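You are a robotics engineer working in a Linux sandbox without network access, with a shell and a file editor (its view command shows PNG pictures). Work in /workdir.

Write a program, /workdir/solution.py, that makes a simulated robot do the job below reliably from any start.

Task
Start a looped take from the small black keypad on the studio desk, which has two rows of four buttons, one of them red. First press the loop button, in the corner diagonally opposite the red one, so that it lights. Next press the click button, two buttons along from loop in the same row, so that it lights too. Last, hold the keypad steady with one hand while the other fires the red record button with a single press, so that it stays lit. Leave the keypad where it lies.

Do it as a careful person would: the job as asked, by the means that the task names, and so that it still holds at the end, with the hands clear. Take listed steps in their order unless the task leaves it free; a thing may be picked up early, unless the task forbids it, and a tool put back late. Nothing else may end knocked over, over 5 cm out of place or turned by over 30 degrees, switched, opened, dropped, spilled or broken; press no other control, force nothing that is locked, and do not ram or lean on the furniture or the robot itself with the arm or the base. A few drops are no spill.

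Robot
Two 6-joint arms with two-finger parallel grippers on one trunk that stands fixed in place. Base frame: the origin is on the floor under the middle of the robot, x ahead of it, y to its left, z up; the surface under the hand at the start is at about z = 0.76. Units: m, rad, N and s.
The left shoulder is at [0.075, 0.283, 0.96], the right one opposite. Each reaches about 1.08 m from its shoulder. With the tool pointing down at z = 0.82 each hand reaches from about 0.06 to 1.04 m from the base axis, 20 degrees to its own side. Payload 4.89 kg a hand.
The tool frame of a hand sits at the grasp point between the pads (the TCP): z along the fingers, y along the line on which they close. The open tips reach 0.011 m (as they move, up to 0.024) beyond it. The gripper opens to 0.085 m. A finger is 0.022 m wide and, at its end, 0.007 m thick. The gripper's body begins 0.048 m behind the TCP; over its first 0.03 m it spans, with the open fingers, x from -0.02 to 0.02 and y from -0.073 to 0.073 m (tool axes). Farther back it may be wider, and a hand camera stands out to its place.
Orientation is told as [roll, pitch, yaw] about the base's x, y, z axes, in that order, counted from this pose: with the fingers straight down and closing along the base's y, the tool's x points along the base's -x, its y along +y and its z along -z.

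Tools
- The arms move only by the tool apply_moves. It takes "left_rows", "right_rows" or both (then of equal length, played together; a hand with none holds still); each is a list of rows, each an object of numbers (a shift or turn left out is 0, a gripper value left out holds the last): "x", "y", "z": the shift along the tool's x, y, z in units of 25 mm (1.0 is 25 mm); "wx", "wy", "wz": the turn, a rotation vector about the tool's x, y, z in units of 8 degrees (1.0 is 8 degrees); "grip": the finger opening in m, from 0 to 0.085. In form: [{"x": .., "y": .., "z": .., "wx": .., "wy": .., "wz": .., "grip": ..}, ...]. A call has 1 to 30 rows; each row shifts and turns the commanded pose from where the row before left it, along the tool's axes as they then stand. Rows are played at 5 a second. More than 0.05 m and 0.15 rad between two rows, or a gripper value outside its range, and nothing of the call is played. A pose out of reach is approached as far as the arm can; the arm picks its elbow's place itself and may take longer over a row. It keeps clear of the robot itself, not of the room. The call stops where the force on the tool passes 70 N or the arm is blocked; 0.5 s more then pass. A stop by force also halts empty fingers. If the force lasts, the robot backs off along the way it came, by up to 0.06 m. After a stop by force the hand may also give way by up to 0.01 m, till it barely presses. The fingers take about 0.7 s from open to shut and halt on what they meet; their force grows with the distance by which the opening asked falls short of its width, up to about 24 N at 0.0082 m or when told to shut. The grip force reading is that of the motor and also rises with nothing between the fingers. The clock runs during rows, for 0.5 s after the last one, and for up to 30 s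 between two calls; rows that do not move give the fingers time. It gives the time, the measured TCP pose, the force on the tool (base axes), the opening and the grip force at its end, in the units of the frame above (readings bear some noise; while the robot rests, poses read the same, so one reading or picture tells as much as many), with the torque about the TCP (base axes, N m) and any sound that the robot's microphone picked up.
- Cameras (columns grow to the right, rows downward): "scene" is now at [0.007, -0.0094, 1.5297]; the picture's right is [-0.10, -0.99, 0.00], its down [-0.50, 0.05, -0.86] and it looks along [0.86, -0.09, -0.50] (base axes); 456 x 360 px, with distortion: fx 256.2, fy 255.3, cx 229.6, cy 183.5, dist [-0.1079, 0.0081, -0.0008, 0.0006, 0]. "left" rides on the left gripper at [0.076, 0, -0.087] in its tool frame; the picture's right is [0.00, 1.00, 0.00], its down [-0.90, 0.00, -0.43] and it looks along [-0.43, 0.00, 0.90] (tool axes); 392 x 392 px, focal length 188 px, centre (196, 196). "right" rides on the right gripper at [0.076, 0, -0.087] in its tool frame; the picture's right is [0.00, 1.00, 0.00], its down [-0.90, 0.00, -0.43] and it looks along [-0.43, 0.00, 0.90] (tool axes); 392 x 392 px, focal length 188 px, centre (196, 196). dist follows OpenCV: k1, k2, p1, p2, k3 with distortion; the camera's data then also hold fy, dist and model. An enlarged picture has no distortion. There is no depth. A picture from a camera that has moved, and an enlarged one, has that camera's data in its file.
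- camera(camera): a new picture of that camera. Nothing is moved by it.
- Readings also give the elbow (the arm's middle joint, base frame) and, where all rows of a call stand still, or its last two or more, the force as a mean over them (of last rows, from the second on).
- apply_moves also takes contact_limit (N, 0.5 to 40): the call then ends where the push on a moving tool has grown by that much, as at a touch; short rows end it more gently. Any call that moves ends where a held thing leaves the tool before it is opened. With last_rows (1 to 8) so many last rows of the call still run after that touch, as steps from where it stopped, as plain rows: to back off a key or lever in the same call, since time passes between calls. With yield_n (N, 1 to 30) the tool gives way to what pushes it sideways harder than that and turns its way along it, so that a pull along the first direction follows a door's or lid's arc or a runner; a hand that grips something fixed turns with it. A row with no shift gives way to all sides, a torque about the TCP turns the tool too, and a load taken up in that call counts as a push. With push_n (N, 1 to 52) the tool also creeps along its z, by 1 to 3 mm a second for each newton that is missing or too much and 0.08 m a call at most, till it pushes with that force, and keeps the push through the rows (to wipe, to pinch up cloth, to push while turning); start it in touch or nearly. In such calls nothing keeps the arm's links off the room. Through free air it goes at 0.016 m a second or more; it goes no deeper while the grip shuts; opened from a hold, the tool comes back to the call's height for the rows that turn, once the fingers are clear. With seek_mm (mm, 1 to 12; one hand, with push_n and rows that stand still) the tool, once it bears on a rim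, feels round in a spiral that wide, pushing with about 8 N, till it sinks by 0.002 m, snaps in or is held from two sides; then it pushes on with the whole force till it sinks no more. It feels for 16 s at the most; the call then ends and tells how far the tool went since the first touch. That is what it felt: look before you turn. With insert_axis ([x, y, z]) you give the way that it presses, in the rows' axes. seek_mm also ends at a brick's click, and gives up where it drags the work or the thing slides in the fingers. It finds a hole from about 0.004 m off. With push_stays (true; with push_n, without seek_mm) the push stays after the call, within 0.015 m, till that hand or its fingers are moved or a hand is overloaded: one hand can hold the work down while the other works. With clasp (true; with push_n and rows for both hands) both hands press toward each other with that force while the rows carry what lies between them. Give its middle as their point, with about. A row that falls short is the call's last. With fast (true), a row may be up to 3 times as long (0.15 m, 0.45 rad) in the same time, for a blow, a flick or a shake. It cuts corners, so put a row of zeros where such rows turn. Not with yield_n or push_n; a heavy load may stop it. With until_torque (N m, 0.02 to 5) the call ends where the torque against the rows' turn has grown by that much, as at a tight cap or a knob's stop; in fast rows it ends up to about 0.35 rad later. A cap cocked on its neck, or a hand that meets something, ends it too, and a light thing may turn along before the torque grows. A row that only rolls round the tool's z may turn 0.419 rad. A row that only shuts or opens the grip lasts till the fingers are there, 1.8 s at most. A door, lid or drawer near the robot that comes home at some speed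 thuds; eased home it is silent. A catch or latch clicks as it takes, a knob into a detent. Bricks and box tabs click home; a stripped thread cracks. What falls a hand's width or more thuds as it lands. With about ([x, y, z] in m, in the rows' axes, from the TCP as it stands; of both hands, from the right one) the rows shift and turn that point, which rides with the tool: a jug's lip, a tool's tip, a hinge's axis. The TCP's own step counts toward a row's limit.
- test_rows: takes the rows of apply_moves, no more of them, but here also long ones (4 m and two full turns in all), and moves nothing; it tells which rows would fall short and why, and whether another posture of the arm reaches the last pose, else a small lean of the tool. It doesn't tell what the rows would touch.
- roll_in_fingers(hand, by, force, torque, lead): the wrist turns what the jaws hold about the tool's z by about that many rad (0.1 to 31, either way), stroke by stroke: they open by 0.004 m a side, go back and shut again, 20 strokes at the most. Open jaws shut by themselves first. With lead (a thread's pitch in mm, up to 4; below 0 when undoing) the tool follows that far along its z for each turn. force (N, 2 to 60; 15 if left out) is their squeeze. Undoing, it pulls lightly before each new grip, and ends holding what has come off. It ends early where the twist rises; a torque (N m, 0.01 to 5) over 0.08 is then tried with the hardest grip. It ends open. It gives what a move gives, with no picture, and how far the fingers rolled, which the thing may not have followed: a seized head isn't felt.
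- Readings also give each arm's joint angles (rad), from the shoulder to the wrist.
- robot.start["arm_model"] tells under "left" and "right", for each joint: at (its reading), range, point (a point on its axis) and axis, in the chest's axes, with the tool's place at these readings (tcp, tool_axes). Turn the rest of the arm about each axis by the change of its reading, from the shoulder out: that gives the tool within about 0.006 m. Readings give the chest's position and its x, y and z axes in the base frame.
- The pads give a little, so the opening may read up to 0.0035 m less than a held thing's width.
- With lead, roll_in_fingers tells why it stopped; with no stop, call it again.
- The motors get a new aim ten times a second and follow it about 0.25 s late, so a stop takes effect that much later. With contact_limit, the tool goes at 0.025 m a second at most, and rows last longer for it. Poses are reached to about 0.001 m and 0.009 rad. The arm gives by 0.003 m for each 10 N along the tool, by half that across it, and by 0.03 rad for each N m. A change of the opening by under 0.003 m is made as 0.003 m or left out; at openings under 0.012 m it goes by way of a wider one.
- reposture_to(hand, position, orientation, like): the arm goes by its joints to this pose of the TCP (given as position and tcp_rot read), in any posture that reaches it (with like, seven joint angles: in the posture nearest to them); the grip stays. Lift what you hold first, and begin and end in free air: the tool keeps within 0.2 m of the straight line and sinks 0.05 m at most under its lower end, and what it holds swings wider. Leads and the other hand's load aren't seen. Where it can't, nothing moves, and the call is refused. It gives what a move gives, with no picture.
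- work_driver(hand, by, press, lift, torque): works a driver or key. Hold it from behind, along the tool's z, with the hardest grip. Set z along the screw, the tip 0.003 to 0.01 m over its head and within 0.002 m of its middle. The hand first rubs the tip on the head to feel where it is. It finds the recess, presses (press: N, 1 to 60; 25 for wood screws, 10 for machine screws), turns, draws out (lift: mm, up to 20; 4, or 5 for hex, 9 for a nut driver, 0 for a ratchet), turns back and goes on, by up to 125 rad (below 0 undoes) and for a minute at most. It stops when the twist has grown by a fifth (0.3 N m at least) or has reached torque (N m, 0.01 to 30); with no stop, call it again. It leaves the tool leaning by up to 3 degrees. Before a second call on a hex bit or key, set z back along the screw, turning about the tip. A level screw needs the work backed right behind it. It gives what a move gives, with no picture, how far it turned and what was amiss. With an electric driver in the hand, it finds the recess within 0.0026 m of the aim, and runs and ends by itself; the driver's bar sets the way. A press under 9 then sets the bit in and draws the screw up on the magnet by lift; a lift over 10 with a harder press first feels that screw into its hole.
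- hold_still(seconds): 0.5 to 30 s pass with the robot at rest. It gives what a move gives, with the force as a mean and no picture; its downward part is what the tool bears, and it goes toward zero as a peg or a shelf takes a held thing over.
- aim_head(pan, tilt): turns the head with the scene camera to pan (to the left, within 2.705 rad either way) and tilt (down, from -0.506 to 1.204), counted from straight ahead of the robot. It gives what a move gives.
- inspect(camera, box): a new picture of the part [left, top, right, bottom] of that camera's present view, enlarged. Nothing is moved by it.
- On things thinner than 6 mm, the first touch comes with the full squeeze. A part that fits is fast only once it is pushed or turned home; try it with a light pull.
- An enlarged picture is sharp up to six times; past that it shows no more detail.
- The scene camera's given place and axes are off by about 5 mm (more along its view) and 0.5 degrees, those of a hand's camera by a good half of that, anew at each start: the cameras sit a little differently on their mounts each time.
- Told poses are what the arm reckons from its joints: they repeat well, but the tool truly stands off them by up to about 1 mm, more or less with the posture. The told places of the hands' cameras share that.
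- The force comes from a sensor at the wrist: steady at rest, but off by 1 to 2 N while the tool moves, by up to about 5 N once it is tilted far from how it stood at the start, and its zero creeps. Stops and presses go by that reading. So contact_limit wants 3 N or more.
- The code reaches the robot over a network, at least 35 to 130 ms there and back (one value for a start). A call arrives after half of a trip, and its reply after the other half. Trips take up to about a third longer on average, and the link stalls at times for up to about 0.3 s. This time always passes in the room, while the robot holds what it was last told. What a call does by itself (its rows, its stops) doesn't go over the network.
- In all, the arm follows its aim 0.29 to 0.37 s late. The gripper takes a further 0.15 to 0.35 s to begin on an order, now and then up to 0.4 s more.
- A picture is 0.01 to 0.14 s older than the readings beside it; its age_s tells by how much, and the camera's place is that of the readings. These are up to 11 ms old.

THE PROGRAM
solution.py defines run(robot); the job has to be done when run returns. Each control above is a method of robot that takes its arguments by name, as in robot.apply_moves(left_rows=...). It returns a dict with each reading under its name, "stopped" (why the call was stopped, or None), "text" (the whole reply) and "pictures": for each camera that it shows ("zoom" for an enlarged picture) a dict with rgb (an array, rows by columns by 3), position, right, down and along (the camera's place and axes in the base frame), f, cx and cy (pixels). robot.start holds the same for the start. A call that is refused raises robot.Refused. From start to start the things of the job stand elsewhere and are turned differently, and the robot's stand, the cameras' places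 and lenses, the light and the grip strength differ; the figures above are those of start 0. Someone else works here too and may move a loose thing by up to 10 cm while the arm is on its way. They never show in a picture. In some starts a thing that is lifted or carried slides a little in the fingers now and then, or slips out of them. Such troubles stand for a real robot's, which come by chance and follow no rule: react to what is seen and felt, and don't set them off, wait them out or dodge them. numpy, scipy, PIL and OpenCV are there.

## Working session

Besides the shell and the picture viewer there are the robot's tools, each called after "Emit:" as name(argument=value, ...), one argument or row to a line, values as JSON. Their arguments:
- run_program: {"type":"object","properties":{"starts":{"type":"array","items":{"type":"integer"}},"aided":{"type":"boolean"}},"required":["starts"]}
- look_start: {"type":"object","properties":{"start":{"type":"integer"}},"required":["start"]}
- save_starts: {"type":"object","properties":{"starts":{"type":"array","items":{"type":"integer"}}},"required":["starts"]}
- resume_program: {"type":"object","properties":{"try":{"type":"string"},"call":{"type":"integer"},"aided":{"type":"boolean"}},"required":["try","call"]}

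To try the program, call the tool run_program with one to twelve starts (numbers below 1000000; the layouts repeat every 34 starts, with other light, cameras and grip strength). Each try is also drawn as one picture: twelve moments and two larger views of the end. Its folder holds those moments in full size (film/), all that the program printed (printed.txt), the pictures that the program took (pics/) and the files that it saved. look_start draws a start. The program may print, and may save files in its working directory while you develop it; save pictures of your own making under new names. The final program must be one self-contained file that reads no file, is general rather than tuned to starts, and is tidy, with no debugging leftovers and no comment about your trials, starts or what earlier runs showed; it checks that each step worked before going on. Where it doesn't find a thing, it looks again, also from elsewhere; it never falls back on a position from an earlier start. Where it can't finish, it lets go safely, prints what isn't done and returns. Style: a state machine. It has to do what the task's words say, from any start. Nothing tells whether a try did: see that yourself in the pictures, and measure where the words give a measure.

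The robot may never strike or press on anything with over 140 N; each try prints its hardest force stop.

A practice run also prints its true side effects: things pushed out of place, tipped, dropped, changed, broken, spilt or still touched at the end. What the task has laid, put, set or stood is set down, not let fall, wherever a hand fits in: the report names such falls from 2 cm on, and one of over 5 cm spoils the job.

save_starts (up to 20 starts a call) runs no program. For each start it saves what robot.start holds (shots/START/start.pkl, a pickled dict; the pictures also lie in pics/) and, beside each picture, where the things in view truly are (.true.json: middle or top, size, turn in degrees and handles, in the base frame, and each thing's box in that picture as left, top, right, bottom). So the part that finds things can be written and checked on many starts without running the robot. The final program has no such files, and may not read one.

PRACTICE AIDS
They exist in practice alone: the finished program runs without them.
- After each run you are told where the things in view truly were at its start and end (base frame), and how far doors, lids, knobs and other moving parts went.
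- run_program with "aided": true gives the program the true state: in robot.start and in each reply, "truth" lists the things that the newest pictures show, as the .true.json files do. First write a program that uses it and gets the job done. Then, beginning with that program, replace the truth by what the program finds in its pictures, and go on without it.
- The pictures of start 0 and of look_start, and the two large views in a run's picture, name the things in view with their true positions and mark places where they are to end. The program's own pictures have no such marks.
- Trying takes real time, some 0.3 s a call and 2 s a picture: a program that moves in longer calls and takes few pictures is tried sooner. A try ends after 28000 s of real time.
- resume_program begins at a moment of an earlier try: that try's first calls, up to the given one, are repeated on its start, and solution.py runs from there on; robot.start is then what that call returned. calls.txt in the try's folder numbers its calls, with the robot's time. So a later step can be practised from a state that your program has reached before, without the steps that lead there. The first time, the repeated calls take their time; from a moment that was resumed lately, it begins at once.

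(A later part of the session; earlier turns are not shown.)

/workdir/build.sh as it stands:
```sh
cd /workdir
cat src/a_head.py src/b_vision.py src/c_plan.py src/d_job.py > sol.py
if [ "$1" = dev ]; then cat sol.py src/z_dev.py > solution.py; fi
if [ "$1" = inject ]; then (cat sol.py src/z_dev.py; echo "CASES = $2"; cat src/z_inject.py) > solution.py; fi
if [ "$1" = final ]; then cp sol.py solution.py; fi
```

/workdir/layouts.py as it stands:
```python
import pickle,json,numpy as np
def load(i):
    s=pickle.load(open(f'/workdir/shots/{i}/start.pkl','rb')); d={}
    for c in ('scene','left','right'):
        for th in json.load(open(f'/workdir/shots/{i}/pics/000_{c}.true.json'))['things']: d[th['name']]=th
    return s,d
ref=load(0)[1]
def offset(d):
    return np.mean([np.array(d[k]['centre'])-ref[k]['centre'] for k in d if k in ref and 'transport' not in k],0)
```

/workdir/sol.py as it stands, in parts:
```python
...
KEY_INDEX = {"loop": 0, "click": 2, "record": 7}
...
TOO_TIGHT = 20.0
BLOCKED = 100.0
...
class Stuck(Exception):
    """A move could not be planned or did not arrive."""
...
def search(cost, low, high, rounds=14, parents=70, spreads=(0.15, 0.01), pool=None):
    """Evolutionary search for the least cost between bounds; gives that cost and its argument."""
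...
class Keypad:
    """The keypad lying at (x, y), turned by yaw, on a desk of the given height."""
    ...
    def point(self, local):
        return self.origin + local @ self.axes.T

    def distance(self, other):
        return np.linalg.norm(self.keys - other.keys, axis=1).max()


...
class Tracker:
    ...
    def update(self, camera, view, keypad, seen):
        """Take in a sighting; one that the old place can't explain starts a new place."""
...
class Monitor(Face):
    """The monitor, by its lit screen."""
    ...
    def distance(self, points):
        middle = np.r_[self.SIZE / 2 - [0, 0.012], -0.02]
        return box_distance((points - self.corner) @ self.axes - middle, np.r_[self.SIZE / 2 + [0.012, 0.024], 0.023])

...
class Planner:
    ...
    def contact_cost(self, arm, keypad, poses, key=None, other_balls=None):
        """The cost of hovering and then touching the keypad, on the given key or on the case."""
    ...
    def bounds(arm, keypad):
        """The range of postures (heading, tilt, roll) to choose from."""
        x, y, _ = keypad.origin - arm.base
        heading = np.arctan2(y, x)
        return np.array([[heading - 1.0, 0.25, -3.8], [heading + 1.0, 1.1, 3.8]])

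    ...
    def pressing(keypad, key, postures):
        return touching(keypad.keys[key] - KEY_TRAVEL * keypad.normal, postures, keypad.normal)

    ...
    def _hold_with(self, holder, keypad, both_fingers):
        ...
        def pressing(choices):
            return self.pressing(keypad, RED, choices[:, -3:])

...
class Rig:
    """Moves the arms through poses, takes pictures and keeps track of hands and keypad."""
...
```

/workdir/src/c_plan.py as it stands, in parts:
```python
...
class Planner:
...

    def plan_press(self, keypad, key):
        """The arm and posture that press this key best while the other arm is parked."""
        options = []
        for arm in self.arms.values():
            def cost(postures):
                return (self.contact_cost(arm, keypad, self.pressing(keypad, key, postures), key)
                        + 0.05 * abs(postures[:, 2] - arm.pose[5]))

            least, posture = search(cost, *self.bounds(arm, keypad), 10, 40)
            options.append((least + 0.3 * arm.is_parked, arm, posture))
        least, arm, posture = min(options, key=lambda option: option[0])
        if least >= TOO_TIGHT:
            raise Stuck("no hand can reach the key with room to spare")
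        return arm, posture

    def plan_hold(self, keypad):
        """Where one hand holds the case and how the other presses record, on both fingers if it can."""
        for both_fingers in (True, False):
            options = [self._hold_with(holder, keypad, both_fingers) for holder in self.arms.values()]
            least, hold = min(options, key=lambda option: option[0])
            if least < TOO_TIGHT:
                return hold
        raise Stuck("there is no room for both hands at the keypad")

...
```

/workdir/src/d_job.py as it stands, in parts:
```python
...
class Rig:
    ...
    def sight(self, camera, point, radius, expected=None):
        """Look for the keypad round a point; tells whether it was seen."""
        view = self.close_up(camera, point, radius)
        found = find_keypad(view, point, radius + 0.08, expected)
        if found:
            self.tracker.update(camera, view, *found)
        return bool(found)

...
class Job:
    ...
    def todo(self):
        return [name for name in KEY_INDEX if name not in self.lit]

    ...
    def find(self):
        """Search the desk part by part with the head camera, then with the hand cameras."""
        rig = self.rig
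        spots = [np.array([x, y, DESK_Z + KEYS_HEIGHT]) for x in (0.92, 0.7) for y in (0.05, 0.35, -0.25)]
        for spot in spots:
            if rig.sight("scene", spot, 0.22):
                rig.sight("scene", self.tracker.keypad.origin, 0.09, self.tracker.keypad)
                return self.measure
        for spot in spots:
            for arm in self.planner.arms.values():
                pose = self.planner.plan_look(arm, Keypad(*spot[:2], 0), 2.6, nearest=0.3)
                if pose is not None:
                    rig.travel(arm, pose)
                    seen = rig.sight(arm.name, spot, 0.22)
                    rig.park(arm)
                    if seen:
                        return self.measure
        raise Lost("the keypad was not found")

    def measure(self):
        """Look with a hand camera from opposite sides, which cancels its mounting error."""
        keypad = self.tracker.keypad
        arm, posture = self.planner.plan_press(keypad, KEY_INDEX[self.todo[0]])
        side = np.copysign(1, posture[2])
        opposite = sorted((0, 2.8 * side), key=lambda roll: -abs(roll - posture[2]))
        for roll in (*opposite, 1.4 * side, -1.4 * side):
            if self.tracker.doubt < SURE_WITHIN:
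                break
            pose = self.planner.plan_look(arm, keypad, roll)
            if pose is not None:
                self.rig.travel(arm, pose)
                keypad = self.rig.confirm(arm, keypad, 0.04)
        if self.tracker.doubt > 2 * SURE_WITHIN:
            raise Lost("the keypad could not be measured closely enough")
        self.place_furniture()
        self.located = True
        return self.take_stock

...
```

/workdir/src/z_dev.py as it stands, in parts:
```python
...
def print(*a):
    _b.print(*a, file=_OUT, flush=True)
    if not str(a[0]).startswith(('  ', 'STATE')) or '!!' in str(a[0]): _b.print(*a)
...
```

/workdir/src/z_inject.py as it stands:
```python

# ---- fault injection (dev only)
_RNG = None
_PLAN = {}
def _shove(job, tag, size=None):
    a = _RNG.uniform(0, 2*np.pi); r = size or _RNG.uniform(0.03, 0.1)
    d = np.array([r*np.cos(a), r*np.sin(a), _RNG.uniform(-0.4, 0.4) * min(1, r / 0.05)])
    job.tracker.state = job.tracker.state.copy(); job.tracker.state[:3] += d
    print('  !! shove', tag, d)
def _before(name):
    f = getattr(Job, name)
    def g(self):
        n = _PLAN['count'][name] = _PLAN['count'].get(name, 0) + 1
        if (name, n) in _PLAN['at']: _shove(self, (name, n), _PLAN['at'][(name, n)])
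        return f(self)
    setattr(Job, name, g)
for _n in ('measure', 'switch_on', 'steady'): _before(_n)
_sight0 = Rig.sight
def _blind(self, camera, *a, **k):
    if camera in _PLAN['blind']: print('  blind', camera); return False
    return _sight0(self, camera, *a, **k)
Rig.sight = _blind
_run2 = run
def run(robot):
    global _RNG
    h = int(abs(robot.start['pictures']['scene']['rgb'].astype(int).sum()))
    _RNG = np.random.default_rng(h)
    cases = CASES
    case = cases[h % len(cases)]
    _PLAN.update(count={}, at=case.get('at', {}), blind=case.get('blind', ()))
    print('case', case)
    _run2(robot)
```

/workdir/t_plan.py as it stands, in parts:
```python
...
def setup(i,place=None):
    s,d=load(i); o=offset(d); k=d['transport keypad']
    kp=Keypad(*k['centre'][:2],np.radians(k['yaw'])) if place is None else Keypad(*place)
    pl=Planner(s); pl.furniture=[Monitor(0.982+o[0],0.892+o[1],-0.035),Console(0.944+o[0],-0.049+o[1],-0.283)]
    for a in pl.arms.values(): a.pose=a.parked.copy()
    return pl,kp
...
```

```bash
cd /workdir; head -40 runs/015_start310/dev.txt | cut -c1-230; echo ...; tail -12 runs/015_start310/dev.txt | cut -c1-200; grep furniture runs/011_start106/dev.txt | cut -c1-250
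```

```text
case {'blind': ('scene',)}
STATE clear_view t0.0
  1 t2.0 left 6rows [0.5802, 0.3804, 0.9502] F [0.0, -1.1, 0.0] [-0.2, -0.1, -0.3]   
  2 t4.7 right 10rows [0.5799, -0.3802, 0.95] F [0.0, -0.9, -0.2] [-1.0, -0.3, -1.9]   
STATE survey t4.7
  furniture [('Monitor', array([0.9824, 0.9093, 0.818 ]), array([-0.0192, -0.9998,  0.    ])), ('Console', array([ 0.9435, -0.0287,  0.806 ]), array([-0.2877, -0.9577,  0.    ]))]
STATE find t6.0
  blind scene
  blind scene
  blind scene
  blind scene
  blind scene
  blind scene
  plan_look [ 0.8289  0.0453  0.9782 -0.1109  0.3122  2.6001] 0.1s
  5 t13.6 left 22rows [0.8287, 0.0457, 0.9797] F [-0.4, -0.3, -0.1] [-0.2, -0.5, -1.7]   
  7 sight left 01234567 [0.9197 0.0406 0.3176 0.7574] doubt 0.0030 ERR [-2.3  1.6  0.2]
  8 t19.6 left 22rows [0.5807, 0.3805, 0.9504] F [0.2, -0.6, 0.5] [-0.6, -0.5, -1.9]   
STATE measure t19.6
  !! plan_press Stuck no hand can reach the key with room to spare
  !! measure Stuck no hand can reach the key with room to spare
STATE clear_view t19.6
STATE take_stock t19.6
  bar set()
STATE find t19.6
  blind scene
  blind scene
  blind scene
  blind scene
  blind scene
  blind scene
  plan_look [ 0.8351  0.0411  0.9809 -0.069   0.2812  2.6   ] 0.1s
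  10 t26.0 left 22rows [0.8346, 0.0403, 0.9801] F [-0.1, 0.1, 0.3] [-0.5, -0.8, -2.1]   
  12 sight left 01234567 [0.9197 0.0406 0.3174 0.7571] doubt 0.0029 ERR [-2.3  1.6  0.2]
  13 t32.0 left 22rows [0.5801, 0.3801, 0.9502] F [-0.2, -0.4, 0.4] [-1.1, -0.1, -2.1]   
STATE measure t32.0
  !! plan_press Stuck no hand can reach the key with room to spare
  !! measure Stuck no hand can reach the key with room to spare
STATE clear_view t32.0
STATE take_stock t32.0
  bar set()
...
  blind scene
  blind scene
  blind scene
  blind scene
  plan_look [ 0.8132  0.0354  0.9695 -0.0011  0.401   2.6   ] 0.1s
  40 t104.3 left 21rows [0.8135, 0.0354, 0.9678] F [-0.4, -0.3, -0.4] [-0.6, -1.2, -2.2]   
  42 sight left 01234567 [0.9215 0.0413 0.3191 0.7571] doubt 0.0009 ERR [-0.5  2.3  0.3]
  43 t110.1 left 21rows [0.5806, 0.3802, 0.9503] F [-0.2, -1.2, -0.1] [-1.0, -1.0, -2.5]   
STATE measure t110.1
  !! plan_press Stuck no hand can reach the key with room to spare
  !! measure Stuck no hand can reach the key with room to spare
Not done: loop, click, record (no hand can reach the key with room to spare)
  furniture [('Monitor', array([0.9763, 0.9013, 0.818 ]), array([-0.028 , -0.9996, -0.    ])), ('Console', array([ 0.942, -0.038,  0.806]), array([-0.2627, -0.9649,  0.    ]))]
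  furniture [('Monitor', array([0.9815, 0.8925, 0.818 ]), array([-0.0405, -0.9992, -0.    ])), ('Console', array([ 0.9398, -0.046 ,  0.806 ]), array([-0.2682, -0.9634,  0.    ]))]
```

```bash
cd /workdir; cat > t_margin.py <<'E'
import sys
from t_plan import *
import sol
def least_press(pl,kp,key):
    return min(search(lambda p: pl.contact_cost(a,kp,pl.pressing(kp,key,p),key),*pl.bounds(a,kp),10,40)[0] for a in pl.arms.values())
def least_hold(pl,kp,both=True):
    return min(pl._hold_with(h,kp,both)[0] for h in pl.arms.values())
def closer(pl,d):
    m,c=pl.furniture
    m.corner=m.corner+d*np.array([-0.7,-0.7,0]); c.corner=c.corner+d*np.array([-0.3,0.95,0])
if __name__=='__main__':
  for i in map(int,sys.argv[1:]):
    out=[]
    for d in (0,0.008,0.016):
        pl,kp=setup(i); closer(pl,d)
        out.append([least_press(pl,kp,0),least_press(pl,kp,2),least_hold(pl,kp)])
    print(i,*[np.round(o,1) for o in out],flush=True)
E
export OMP_NUM_THREADS=1 OPENBLAS_NUM_THREADS=1
python3 t_margin.py $(seq 0 2 33) > /tmp/m0.txt & python3 t_margin.py $(seq 1 2 33) > /tmp/m1.txt; wait; sort -n /tmp/m0.txt /tmp/m1.txt
```

```text
Still running in the background as job /tmp/bash_jobs.1000/4b028702f7e9 (pid 4013).
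```

```bash
cat /tmp/bash_jobs.1000/4b028702f7e9/stdout /tmp/bash_jobs.1000/4b028702f7e9/stderr
```

```text
0 [0.  0.3 0.6] [0.1 0.5 0.7] [0.4 0.9 0.9]
1 [0.4 0.1 1.5] [0.5 0.1 2.2] [0.6 0.1 2.7]
2 [0.  0.1 3.3] [0.  0.1 4.2] [ 0.1  0.3 56.8]
3 [0.  0.  0.7] [0.  0.  0.7] [0.  0.  0.8]
4 [0.6 0.3 0.5] [1.1 0.3 0.5] [47.1  0.5  0.6]
5 [0.  0.1 0.6] [0.  0.1 0.7] [0.  0.1 0.7]
6 [0.1 0.  1.3] [0.2 0.  1.9] [ 0.3  0.  29.3]
7 [0.6 0.2 1.1] [1.1 0.3 1.5] [33.5  0.4  1.8]
8 [0.  0.1 0.6] [0.  0.1 0.7] [0.  0.2 0.8]
9 [0.  0.  0.8] [0. 0. 1.] [0.  0.  1.3]
10 [0.1 0.  1.7] [0.1 0.  2.1] [0.2 0.  2.6]
11 [0.3 0.1 1. ] [0.4 0.1 1.3] [0.5 0.1 1.6]
12 [0.  0.  0.7] [0.  0.  0.8] [0. 0. 1.]
13 [0.  0.  0.9] [0.  0.  0.9] [0.  0.  0.9]
14 [0.2 0.3 1.6] [0.5 0.3 1.8] [0.9 0.5 2.3]
15 [0.6 0.2 1.1] [1.  0.3 1.4] [1.4 0.4 2. ]
16 [0.1 0.  1.5] [0.1 0.  2. ] [0.1 0.  3.1]
17 [0.  0.  0.7] [0.  0.  0.7] [0.  0.  0.7]
18 [0.3 0.2 0.4] [0.7 0.2 0.5] [1.1 0.3 0.5]
19 [0.  0.1 3. ] [0.  0.1 3.5] [0.1 0.2 4.5]
20 [0.1 0.1 1.2] [0.1 0.1 1.6] [0.3 0.1 2.3]
21 [0.  0.  0.7] [0.  0.  0.7] [0.  0.  0.7]
22 [0.2 0.1 1. ] [0.5 0.2 0.9] [0.9 0.3 0.9]
23 [0.  0.  0.7] [0.  0.  0.8] [0. 0. 1.]
24 [0.1 0.  0.9] [0.1 0.  1. ] [0.3 0.  1.3]
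25 [0.  0.1 4.8] [0.1 0.1 6.9] [  0.2   0.3 102.4]
26 [0.  0.  1.4] [0.  0.1 1.7] [0.  0.2 2. ]
27 [0.  0.1 0.5] [0.  0.1 0.5] [0.  0.1 0.5]
28 [0.  0.  1.1] [0.  0.1 1.4] [0.  0.2 1.7]
29 [0.1 0.  1.2] [0.3 0.  1.3] [0.4 0.  1.6]
30 [0.4 0.  3.1] [0.6 0.1 3.7] [1.  0.1 4.6]
31 [0.1 0.  1.4] [0.2 0.  1.8] [0.3 0.1 2.4]
32 [0.  0.  0.8] [0.  0.  0.8] [0.  0.  0.8]
33 [0.  0.  1.6] [0.1 0.  2.4] [ 0.1  0.1 49.4]
```

```bash
cd /workdir; python3 - <<'E'
p='src/d_job.py'; s=open(p).read()
s=s.replace("""        for spot in spots:
            if rig.sight("scene", spot, 0.22):
                rig.sight("scene", self.tracker.keypad.origin, 0.09, self.tracker.keypad)
                return self.measure
""","""        if any(rig.sight("scene", spot, 0.22) for spot in spots):
            return self.measure
""")
s=s.replace("""        keypad = self.tracker.keypad
        arm, posture = self.planner.plan_press(keypad, KEY_INDEX[self.todo[0]])
""","""        self.rig.sight("scene", self.tracker.keypad.origin, 0.09, self.tracker.keypad)
        keypad = self.tracker.keypad
        arm, posture = self.planner.plan_press(keypad, KEY_INDEX[self.todo[0]], limit=np.inf)
""")
open(p,'w').write(s)
p='src/c_plan.py'; s=open(p).read()
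s=s.replace("def plan_press(self, keypad, key):","def plan_press(self, keypad, key, limit=BLOCKED):")
s=s.replace("""        if least >= TOO_TIGHT:
            raise Stuck("no hand""","""        if least >= limit:
            raise Stuck("no hand""")
s=s.replace("""        for both_fingers in (True, False):
""","""        for both_fingers, limit in ((True, TOO_TIGHT), (False, BLOCKED)):
""")
s=s.replace("""            if least < TOO_TIGHT:
                return hold""","""            if least < limit:
                return hold""")
open(p,'w').write(s)
E
sh build.sh
cat > t_moved.py <<'E'
import sys
from t_margin import *
rng=np.random.default_rng(int(sys.argv[1]))
n=0
while n<int(sys.argv[2]):
    i=int(rng.integers(34)); pl,kp=setup(i); s,d=load(i); o=offset(d)
    a=rng.uniform(0,2*np.pi); r=rng.uniform(0.04,0.1)
    kp2=Keypad(kp.place[0]+r*np.cos(a),kp.place[1]+r*np.sin(a),kp.place[2]+rng.uniform(-0.3,0.3))
    g=np.array([[x,y,-0.01] for x in np.linspace(-0.058,0.058,7) for y in np.linspace(-0.045,0.045,5)])
    pts=kp2.point(g); flat=pts.copy(); flat[:,2]=0.80
    gap=min(f.distance(flat).min() for f in pl.furniture)
    mouse=np.linalg.norm(pts[:,:2]-(np.array([0.755,0.155])+o[:2]),axis=1).min()
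    if gap<0.005 or mouse<0.055: continue
    n+=1
    h=least_hold(pl,kp2); h2=least_hold(pl,kp2,False) if h>20 else np.nan
    print(i,np.round(kp2.place[:3],3),'rel',np.round(kp2.place[:2]-o[:2],3),'gap %d'%(1000*gap),np.round([least_press(pl,kp2,0),least_press(pl,kp2,2),h,h2],1),flush=True)
E
export OMP_NUM_THREADS=1 OPENBLAS_NUM_THREADS=1
timeout 560 python3 t_moved.py 1 28 > /tmp/m0.txt & timeout 560 python3 t_moved.py 2 28 > /tmp/m1.txt; wait; cat /tmp/m0.txt /tmp/m1.txt
```

```text
16 [ 0.98  0.03 -1.93] rel [0.98 0.03] gap 9 [0.1 0.  4.1 nan]
17 [ 0.86  0.18 -1.51] rel [0.86 0.18] gap 34 [0.  0.  0.6 nan]
8 [ 0.89  0.04 -0.23] rel [0.89 0.04] gap 14 [0.  0.1 0.4 nan]
4 [0.88 0.05 0.26] rel [0.88 0.05] gap 30 [0.  0.1 0.4 nan]
2 [ 0.87 -0.01 -1.47] rel [0.87 0.04] gap 10 [ 0.  0.  1. nan]
24 [ 1.03  0.1  -2.69] rel [0.98 0.05] gap 15 [0.8 0.1 2.6 nan]
5 [0.85 0.01 0.17] rel [0.85 0.01] gap 5 [0.  0.4 0.3 nan]
26 [ 1.    0.07 -1.32] rel [1.   0.07] gap 31 [0.1 0.1 3.3 nan]
31 [1.03 0.06 3.34] rel [1.03 0.06] gap 41 [1.8 0.2 2.9 nan]
20 [ 0.91  0.01 -2.13] rel [0.86 0.06] gap 24 [0.  0.  0.6 nan]
24 [ 0.91  0.05 -2.18] rel [ 0.86 -0.  ] gap 7 [0.  0.  0.8 nan]
30 [ 0.9   0.09 -1.67] rel [0.9  0.09] gap 16 [0.  0.  0.7 nan]
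5 [0.87 0.05 0.21] rel [0.87 0.05] gap 31 [0.  0.  0.4 nan]
29 [ 1.01  0.04 -2.59] rel [1.01 0.1 ] gap 17 [26.9  0.3  2.8  nan]
28 [ 0.88  0.09 -1.23] rel [0.88 0.09] gap 38 [0.  0.  0.7 nan]
25 [ 0.95  0.05 -1.87] rel [0.95 0.05] gap 22 [0.  0.  2.1 nan]
6 [ 0.94  0.11 -2.8 ] rel [0.89 0.06] gap 26 [0.  0.  0.7 nan]
9 [ 0.91 -0.   -1.52] rel [0.86 0.05] gap 15 [0.  0.  0.6 nan]
11 [ 0.96  0.05 -3.14] rel [0.96 0.1 ] gap 8 [0.9 0.3 0.9 nan]
8 [ 0.88  0.1  -0.28] rel [0.88 0.1 ] gap 26 [0.  0.  0.4 nan]
15 [0.91 0.04 1.35] rel [0.91 0.09] gap 11 [0.  0.2 0.4 nan]
3 [ 0.87  0.21 -1.24] rel [0.87 0.21] gap 15 [0.  0.  0.5 nan]
19 [ 0.92  0.04 -1.6 ] rel [0.92 0.04] gap 8 [0.  0.  1.6 nan]
30 [ 0.95  0.07 -1.34] rel [0.95 0.07] gap 20 [0.  0.  1.2 nan]
26 [ 0.89  0.08 -1.08] rel [0.89 0.08] gap 31 [0.  0.  0.7 nan]
24 [ 1.03  0.12 -2.18] rel [0.98 0.07] gap 11 [0.7 0.1 3.9 nan]
17 [ 0.87  0.2  -1.75] rel [0.87 0.2 ] gap 24 [0.  0.  0.7 nan]
7 [ 1.03 -0.    0.84] rel [0.98 0.05] gap 12 [0.7 1.7 3.  nan]
28 [ 0.89  0.14 -1.59] rel [0.89 0.14] gap 6 [0.  0.  0.7 nan]
1 [1.02 0.09 3.17] rel [1.02 0.09] gap 19 [3.  0.5 3.  nan]
14 [0.93 0.07 0.15] rel [0.93 0.07] gap 29 [0.  0.1 0.8 nan]
17 [ 0.95  0.09 -1.59] rel [0.95 0.09] gap 9 [0.4 0.  1.  nan]
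3 [ 0.86  0.06 -1.43] rel [0.86 0.06] gap 26 [0.  0.  0.5 nan]
15 [ 0.88 -0.02  1.65] rel [0.88 0.03] gap 5 [2.5 0.1 0.3 nan]
28 [ 0.87  0.04 -1.58] rel [0.87 0.04] gap 5 [ 0.  0.  1. nan]
17 [ 0.87  0.06 -1.47] rel [0.87 0.06] gap 19 [0.  0.  0.6 nan]
5 [ 1.    0.09 -0.14] rel [1.   0.09] gap 15 [0.1 0.2 5.8 nan]
21 [ 0.96  0.07 -1.49] rel [0.96 0.07] gap 23 [0.  0.  1.2 nan]
2 [ 0.95  0.02 -1.55] rel [0.95 0.07] gap 24 [0.1 0.  1.1 nan]
0 [ 0.96  0.06 -0.01] rel [0.96 0.06] gap 40 [0.  0.1 1.3 nan]
12 [ 0.87  0.06 -1.83] rel [0.87 0.11] gap 14 [0.  0.  0.6 nan]
15 [0.91 0.04 1.14] rel [0.91 0.1 ] gap 15 [0.  0.1 0.5 nan]
5 [0.87 0.04 0.35] rel [0.87 0.04] gap 22 [0.  0.1 0.3 nan]
15 [1.01 0.01 1.47] rel [1.01 0.06] gap 31 [0.4 0.6 4.1 nan]
32 [ 0.94  0.15 -1.86] rel [0.89 0.1 ] gap 13 [0.  0.  0.8 nan]
27 [ 0.95  0.1  -0.01] rel [0.95 0.1 ] gap 5 [0.1 0.1 2.  nan]
30 [ 0.91  0.05 -1.68] rel [0.91 0.05] gap 12 [0.  0.  1.3 nan]
28 [ 0.99  0.04 -1.06] rel [0.99 0.04] gap 8 [0.  0.1 2.9 nan]
27 [0.96 0.03 0.04] rel [0.96 0.03] gap 5 [0.6 0.5 1.2 nan]
23 [ 0.83  0.01 -1.49] rel [0.83 0.01] gap 13 [0.  0.  0.5 nan]
8 [ 1.01  0.04 -0.24] rel [1.01 0.04] gap 35 [0.1 0.3 3.4 nan]
0 [ 0.85  0.03 -0.3 ] rel [0.85 0.03] gap 11 [0.  0.1 0.3 nan]
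24 [ 0.97  0.16 -2.31] rel [0.92 0.11] gap 5 [20.4  0.   1.   nan]
21 [ 0.86  0.05 -1.54] rel [0.86 0.05] gap 12 [0.  0.  0.7 nan]
7 [0.93 0.06 0.77] rel [0.88 0.11] gap 19 [0.  0.1 0.3 nan]
33 [ 0.93  0.08 -1.77] rel [0.93 0.08] gap 15 [0.2 0.  0.9 nan]
```

```bash
cd /workdir; python3 - <<'E'
p='src/z_inject.py'; s=open(p).read()
s=s.replace("_run2 = run\n","""_play0 = Rig.play
def _deaf(self, *a, **k):
    r = _play0(self, *a, **k)
    return {x: y for x, y in r.items() if x != 'heard'} if _PLAN['case'].get('deaf') else r
Rig.play = _deaf
_bar0 = Monitor.read_bar
Monitor.read_bar = lambda s, v: None if _PLAN['case'].get('nobar') else _bar0(s, v)
_run2 = run
""")
s=s.replace("_PLAN.update(count={},","_PLAN.update(case=case, count={},")
open(p,'w').write(s)
E
sh build.sh inject "[{'nobar': 1, 'at': {('switch_on',1): 0.004, ('switch_on',2): 0.008, ('steady',1): 0.005}}, {'deaf': 1, 'at': {('switch_on',1): 0.005, ('steady',1): 0.015}}]"
```

```text
(no output)
```

Emit:
run_program(
  starts=[342,344,365,373],
  aided=true,
)

```text
start 342: the program ran to its end; ended at 297 s after 145 calls; force stops 0; side effects: none; picture: runs/016_start342/film.png
truly, at the start (base frame, m): transport loop button middle [0.956, 0.023, 0.781], slid to -0.0 (shut 0.0, open 0.003); transport click button middle [0.947, -0.028, 0.781], slid to -0.0 (shut 0.0, open 0.003); transport keypad middle [0.966, -0.018, 0.774], turned -100.0 degrees; keyboard arrow right key middle [0.763, 0.315, 0.77], slid to -0.0 (shut 0.0, open 0.002); keyboard arrow down key middle [0.763, 0.339, 0.77], slid to -0.0 (shut 0.0, open 0.002); keyboard arrow left key middle [0.764, 0.363, 0.77], slid to -0.0 (shut 0.0, open 0.002); keyboard number pad 0 key middle [0.786, 0.29,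 0.77], slid to -0.0 (shut 0.0, open 0.002); keyboard number pad point key middle [0.785, 0.266, 0.77], slid to -0.0 (shut 0.0, open 0.002); keyboard arrow up key middle [0.787, 0.338, 0.77], slid to -0.0 (shut 0.0, open 0.002); keyboard number pad plus key middle [0.785, 0.242, 0.77], slid to -0.0 (shut 0.0, open 0.002); undo key middle [0.764, 0.411, 0.77], slid to -0.0 (shut 0.0, open 0.002); keyboard number pad 1 key middle [0.809, 0.29, 0.77], slid to -0.0 (shut 0.0, open 0.002); keyboard number pad 2 key middle [0.808, 0.266, 0.77], slid to -0.0 (shut 0.0, open 0.002); keyboard number pad 3 key middle [0.808, 0.242, 0.77], slid to -0.0 (shut 0.0, open 0.002); save key middle [0.811, 0.362, 0.77], slid to -0.0 (shut 0.0, open 0.002); keyboard star key middle [0.788, 0.41, 0.77], slid to -0.0 (shut 0.0, open 0.002)
truly, at the end (base frame, m): transport loop button middle [0.957, 0.023, 0.781], slid to -0.0 (shut 0.0, open 0.003); transport click button middle [0.947, -0.028, 0.781], slid to -0.0 (shut 0.0, open 0.003); transport keypad middle [0.967, -0.018, 0.774], turned -100.0 degrees; transport record button middle [0.978, -0.06, 0.787], slid to -0.0 (shut 0.0, open 0.003); undo key middle [0.764, 0.411, 0.77], slid to -0.0 (shut 0.0, open 0.002); save key middle [0.811, 0.362, 0.77], slid to -0.0 (shut 0.0, open 0.002); computer keyboard middle [0.812, 0.445, 0.764], turned -91.0 degrees; equaliser air knob middle [0.914, -0.387, 0.821], turned to 135.0 degrees (shut 0.0, open 270.0); computer mouse middle [0.755, 0.105, 0.773], turned -125.0 degrees; equaliser bite knob middle [0.931, -0.332, 0.821], turned to 135.0 degrees (shut 0.0, open 270.0); equaliser body knob middle [0.948, -0.276, 0.821], turned to 135.0 degrees (shut 0.0, open 270.0); compressor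 makeup knob middle [0.981, -0.435, 0.866], turned to 0.0 degrees (shut 0.0, open 270.0); compressor attack dial middle [0.999, -0.378, 0.866], turned to 0.0 degrees (shut 0.0, open 180.0); equaliser bass knob middle [0.965, -0.221, 0.821], turned to 135.0 degrees (shut 0.0, open 270.0); compressor ratio dial middle [1.016, -0.32, 0.866], turned to 0.0 degrees (shut 0.0, open 180.0)
truly, parts that move: transport loop button slides from 0 (shut) to 3 (open) mm: -0 at the start, -0 to -0 on the way, -0 at the end; transport click button slides from 0 (shut) to 3 (open) mm: -0 at the start, -0 to -0 on the way, -0 at the end; keyboard arrow right key slides from 0 (shut) to 2 (open) mm: -0 at the start, -0 to -0 on the way, -0 at the end; keyboard arrow down key slides from 0 (shut) to 2 (open) mm: -0 at the start, -0 to -0 on the way, -0 at the end; keyboard arrow left key slides from 0 (shut) to 2 (open) mm: -0 at the start, -0 to -0 on the way, -0 at the end; keyboard number pad 0 key slides from 0 (shut) to 2 (open) mm: -0 at the start, -0 to -0 on the way, -0 at the end; keyboard number pad point key slides from 0 (shut) to 2 (open) mm: -0 at the start, -0 to -0 on the way, -0 at the end; keyboard arrow up key slides from 0 (shut) to 2 (open) mm: -0 at the start, -0 to -0 on the way, -0 at the end
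case {'nobar': 1, 'at': {('switch_on', 1): 0.004, ('switch_on', 2): 0.008, ('steady', 1): 0.005}}
  !! shove ('switch_on', 1) [ 0.0038 -0.0012 -0.0277]
  !! shove ('switch_on', 2) [0.004  0.0069 0.0083]
  !! switch_on Lost the keypad has moved
  !! shove ('steady', 1) [ 0.0039 -0.0031  0.0117]
  !! steady Lost the holding hand did not come down on the case
  !! steady Lost the holding hand did not come down on the case
  !! steady Lost the holding hand did not come down on the case
  !! steady Lost the holding hand did not come down on the case
  !! steady Lost the holding hand did not come down on the case
  !! steady Lost the holding hand did not come down on the case
  !! steady Lost the holding hand did not come down on the case
Not done: record (the holding hand did not come down on the case)

start 344: the program ran to its end; ended at 157 s after 72 calls; force stops 0; side effects: none; picture: runs/016_start344/film.png
truly, at the start (base frame, m): transport loop button middle [0.89, 0.01, 0.781], slid to -0.0 (shut 0.0, open 0.003); transport click button middle [0.94, 0.027, 0.781], slid to -0.0 (shut 0.0, open 0.003); transport keypad middle [0.922, 0.039, 0.774], turned 18.0 degrees; transport record button middle [0.953, 0.068, 0.787], slid to -0.0 (shut 0.0, open 0.003); equaliser air knob middle [0.914, -0.338, 0.821], turned to 135.0 degrees (shut 0.0, open 270.0); equaliser bite knob middle [0.931, -0.282, 0.821], turned to 135.0 degrees (shut 0.0, open 270.0); equaliser body knob middle [0.948, -0.227, 0.821], turned to 135.0 degrees (shut 0.0, open 270.0); compressor makeup knob middle [0.981, -0.385, 0.866], turned to 0.0 degrees (shut 0.0, open 270.0); compressor attack dial middle [0.999, -0.328, 0.866], turned to 0.0 degrees (shut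 0.0, open 180.0); equaliser bass knob middle [0.965, -0.171, 0.821], turned to 135.0 degrees (shut 0.0, open 270.0); computer mouse middle [0.755, 0.155, 0.773], turned -125.0 degrees; keyboard number pad plus key middle [0.785, 0.292, 0.77], slid to -0.0 (shut 0.0, open 0.002); keyboard number pad point key middle [0.785, 0.316, 0.77], slid to -0.0 (shut 0.0, open 0.002); keyboard number pad 3 key middle [0.808, 0.292, 0.77], slid to -0.0 (shut 0.0, open 0.002); keyboard number pad 0 key middle [0.786, 0.34, 0.77], slid to -0.0 (shut 0.0, open 0.002); keyboard number pad 2 key middle [0.809, 0.316, 0.77], slid to -0.0 (shut 0.0, open 0.002)
truly, at the end (base frame, m): transport loop button middle [0.89, 0.01, 0.781], slid to -0.0 (shut 0.0, open 0.003); transport click button middle [0.94, 0.027, 0.781], slid to -0.0 (shut 0.0, open 0.003); transport keypad middle [0.922, 0.039, 0.774], turned 18.0 degrees; transport record button middle [0.953, 0.069, 0.787], slid to -0.0 (shut 0.0, open 0.003); computer keyboard middle [0.812, 0.495, 0.764], turned -91.0 degrees; computer mouse middle [0.755, 0.155, 0.773], turned -125.0 degrees; equaliser bite knob middle [0.931, -0.282, 0.821], turned to 135.0 degrees (shut 0.0, open 270.0); equaliser body knob middle [0.948, -0.227, 0.821], turned to 135.0 degrees (shut 0.0, open 270.0)
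truly, parts that move: transport loop button slides from 0 (shut) to 3 (open) mm: -0 at the start, -0 to -0 on the way, -0 at the end; transport click button slides from 0 (shut) to 3 (open) mm: -0 at the start, -0 to -0 on the way, -0 at the end; transport record button slides from 0 (shut) to 3 (open) mm: -0 at the start, -0 to -0 on the way, -0 at the end; equaliser air knob turns from 0 (shut) to 270 (open) degrees: 135 at the start, 135 to 135 on the way, 135 at the end; equaliser bite knob turns from 0 (shut) to 270 (open) degrees: 135 at the start, 135 to 135 on the way, 135 at the end; equaliser body knob turns from 0 (shut) to 270 (open) degrees: 135 at the start, 135 to 135 on the way, 135 at the end; compressor makeup knob turns from 0 (shut) to 270 (open) degrees: 0 at the start, 0 to 0 on the way, 0 at the end; compressor attack dial turns from 0 (shut) to 180 (open) degrees: 0 at the start, 0 to 0 on the way, 0 at the end
case {'nobar': 1, 'at': {('switch_on', 1): 0.004, ('switch_on', 2): 0.008, ('steady', 1): 0.005}}
  !! shove ('switch_on', 1) [-0.0034  0.0021 -0.007 ]
  !! shove ('switch_on', 2) [0.008  0.0001 0.0319]
  !! switch_on Lost the keypad has moved
  !! shove ('steady', 1) [0.0003 0.005  0.0344]
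  !! steady Lost the keypad has moved
The looped take is running.

start 365: the program ran to its end; ended at 195 s after 87 calls; force stops 0; side effects: none; picture: runs/016_start365/film.png
truly, at the start (base frame, m): transport loop button middle [0.975, 0.068, 0.781], slid to -0.0 (shut 0.0, open 0.003); transport keypad middle [0.986, 0.027, 0.774], turned -99.0 degrees; transport record button middle [0.998, -0.014, 0.787], slid to -0.0 (shut 0.0, open 0.003); keyboard arrow right key middle [0.763, 0.365, 0.77], slid to -0.0 (shut 0.0, open 0.002); keyboard arrow down key middle [0.763, 0.389, 0.77], slid to -0.0 (shut 0.0, open 0.002); keyboard number pad point key middle [0.785, 0.316, 0.77], slid to -0.0 (shut 0.0, open 0.002); keyboard number pad plus key middle [0.785, 0.292, 0.77], slid to -0.0 (shut 0.0, open 0.002); keyboard number pad 0 key middle [0.786, 0.34, 0.77], slid to -0.0 (shut 0.0, open 0.002); keyboard arrow left key middle [0.764, 0.413, 0.77], slid to -0.0 (shut 0.0, open 0.002); keyboard arrow up key middle [0.787, 0.388, 0.77], slid to -0.0 (shut 0.0, open 0.002); keyboard number pad 2 key middle [0.809, 0.316, 0.77], slid to -0.0 (shut 0.0, open 0.002); keyboard number pad 3 key middle [0.808, 0.292, 0.77], slid to -0.0 (shut 0.0, open 0.002); keyboard number pad 1 key middle [0.809, 0.34, 0.77], slid to -0.0 (shut 0.0, open 0.002); computer mouse middle [0.755, 0.155, 0.773], turned -125.0 degrees; undo key middle [0.764, 0.461, 0.77], slid to -0.0 (shut 0.0, open 0.002); save key middle [0.811, 0.412, 0.77], slid to -0.0 (shut 0.0, open 0.002)
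truly, at the end (base frame, m): transport loop button middle [0.976, 0.068, 0.781], slid to -0.0 (shut 0.0, open 0.003); transport click button middle [0.968, 0.017, 0.781], slid to -0.0 (shut 0.0, open 0.003); transport keypad middle [0.987, 0.027, 0.774], turned -99.0 degrees; transport record button middle [0.999, -0.014, 0.787], slid to -0.0 (shut 0.0, open 0.003); computer keyboard middle [0.812, 0.495, 0.764], turned -91.0 degrees; computer mouse middle [0.755, 0.155, 0.773], turned -125.0 degrees; equaliser bite knob middle [0.931, -0.282, 0.821], turned to 135.0 degrees (shut 0.0, open 270.0); equaliser body knob middle [0.948, -0.227, 0.821], turned to 135.0 degrees (shut 0.0, open 270.0)
truly, parts that move: transport loop button slides from 0 (shut) to 3 (open) mm: -0 at the start, -0 to -0 on the way, -0 at the end; transport record button slides from 0 (shut) to 3 (open) mm: -0 at the start, -0 to -0 on the way, -0 at the end; keyboard arrow right key slides from 0 (shut) to 2 (open) mm: -0 at the start, -0 to -0 on the way, -0 at the end; keyboard arrow down key slides from 0 (shut) to 2 (open) mm: -0 at the start, -0 to -0 on the way, -0 at the end; keyboard number pad point key slides from 0 (shut) to 2 (open) mm: -0 at the start, -0 to -0 on the way, -0 at the end; keyboard number pad plus key slides from 0 (shut) to 2 (open) mm: -0 at the start, -0 to -0 on the way, -0 at the end; keyboard number pad 0 key slides from 0 (shut) to 2 (open) mm: -0 at the start, -0 to -0 on the way, -0 at the end; keyboard arrow left key slides from 0 (shut) to 2 (open) mm: -0 at the start, -0 to -0 on the way, -0 at the end
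case {'nobar': 1, 'at': {('switch_on', 1): 0.004, ('switch_on', 2): 0.008, ('steady', 1): 0.005}}
  !! shove ('switch_on', 1) [0.0032 0.0025 0.0135]
  !! shove ('switch_on', 2) [0.008  0.0004 0.0258]
  !! switch_on Lost the keypad has moved
  !! shove ('steady', 1) [-0.0039 -0.0032  0.0134]
  !! record Lost the keypad has moved
The looped take is running.

start 373: the program ran to its end; ended at 149 s after 72 calls; force stops 0; side effects: none; picture: runs/016_start373/film.png
truly, at the start (base frame, m): transport loop button middle [0.936, 0.085, 0.781], slid to -0.0 (shut 0.0, open 0.003); transport click button middle [0.914, 0.038, 0.781], slid to -0.0 (shut 0.0, open 0.003); transport keypad middle [0.935, 0.043, 0.774], turned -115.0 degrees; transport record button middle [0.935, 0.0, 0.787], slid to -0.0 (shut 0.0, open 0.003); keyboard arrow down key middle [0.763, 0.389, 0.77], slid to -0.0 (shut 0.0, open 0.002); keyboard arrow right key middle [0.763, 0.365, 0.77], slid to -0.0 (shut 0.0, open 0.002); keyboard arrow left key middle [0.764, 0.413, 0.77], slid to -0.0 (shut 0.0, open 0.002); undo key middle [0.764, 0.461, 0.77], slid to -0.0 (shut 0.0, open 0.002); keyboard arrow up key middle [0.787, 0.388, 0.77], slid to -0.0 (shut 0.0, open 0.002); keyboard number pad 0 key middle [0.786, 0.34, 0.77], slid to -0.0 (shut 0.0, open 0.002); keyboard number pad point key middle [0.785, 0.316, 0.77], slid to -0.0 (shut 0.0, open 0.002); keyboard star key middle [0.788, 0.46, 0.77], slid to -0.0 (shut 0.0, open 0.002); save key middle [0.811, 0.412, 0.77], slid to -0.0 (shut 0.0, open 0.002); keyboard number pad 1 key middle [0.809, 0.34, 0.77], slid to -0.0 (shut 0.0, open 0.002); keyboard number pad plus key middle [0.785, 0.292, 0.77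], slid to -0.0 (shut 0.0, open 0.002); keyboard question mark key middle [0.788, 0.484, 0.77], slid to -0.0 (shut 0.0, open 0.002)
truly, at the end (base frame, m): transport loop button middle [0.936, 0.085, 0.781], slid to -0.0 (shut 0.0, open 0.003); transport click button middle [0.914, 0.038, 0.781], slid to -0.0 (shut 0.0, open 0.003); transport keypad middle [0.936, 0.043, 0.774], turned -115.0 degrees; transport record button middle [0.936, 0.0, 0.787], slid to -0.0 (shut 0.0, open 0.003); computer keyboard middle [0.812, 0.495, 0.764], turned -91.0 degrees; computer mouse middle [0.755, 0.155, 0.773], turned -125.0 degrees; equaliser bite knob middle [0.931, -0.282, 0.821], turned to 135.0 degrees (shut 0.0, open 270.0); equaliser body knob middle [0.948, -0.227, 0.821], turned to 135.0 degrees (shut 0.0, open 270.0)
truly, parts that move: transport loop button slides from 0 (shut) to 3 (open) mm: -0 at the start, -0 to -0 on the way, -0 at the end; transport click button slides from 0 (shut) to 3 (open) mm: -0 at the start, -0 to -0 on the way, -0 at the end; transport record button slides from 0 (shut) to 3 (open) mm: -0 at the start, -0 to -0 on the way, -0 at the end; keyboard arrow down key slides from 0 (shut) to 2 (open) mm: -0 at the start, -0 to -0 on the way, -0 at the end; keyboard arrow right key slides from 0 (shut) to 2 (open) mm: -0 at the start, -0 to -0 on the way, -0 at the end; keyboard arrow left key slides from 0 (shut) to 2 (open) mm: -0 at the start, -0 to -0 on the way, -0 at the end; undo key slides from 0 (shut) to 2 (open) mm: -0 at the start, -0 to -0 on the way, -0 at the end; keyboard arrow up key slides from 0 (shut) to 2 (open) mm: -0 at the start, -0 to -0 on the way, -0 at the end
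case {'nobar': 1, 'at': {('switch_on', 1): 0.004, ('switch_on', 2): 0.008, ('steady', 1): 0.005}}
  !! shove ('switch_on', 1) [ 0.002  -0.0035 -0.0074]
  !! shove ('switch_on', 2) [-0.0073  0.0033  0.0215]
  !! switch_on Lost the keypad has moved
  !! shove ('steady', 1) [-0.005   0.0005  0.0206]
  !! steady Lost the keypad has moved
The looped take is running.
```

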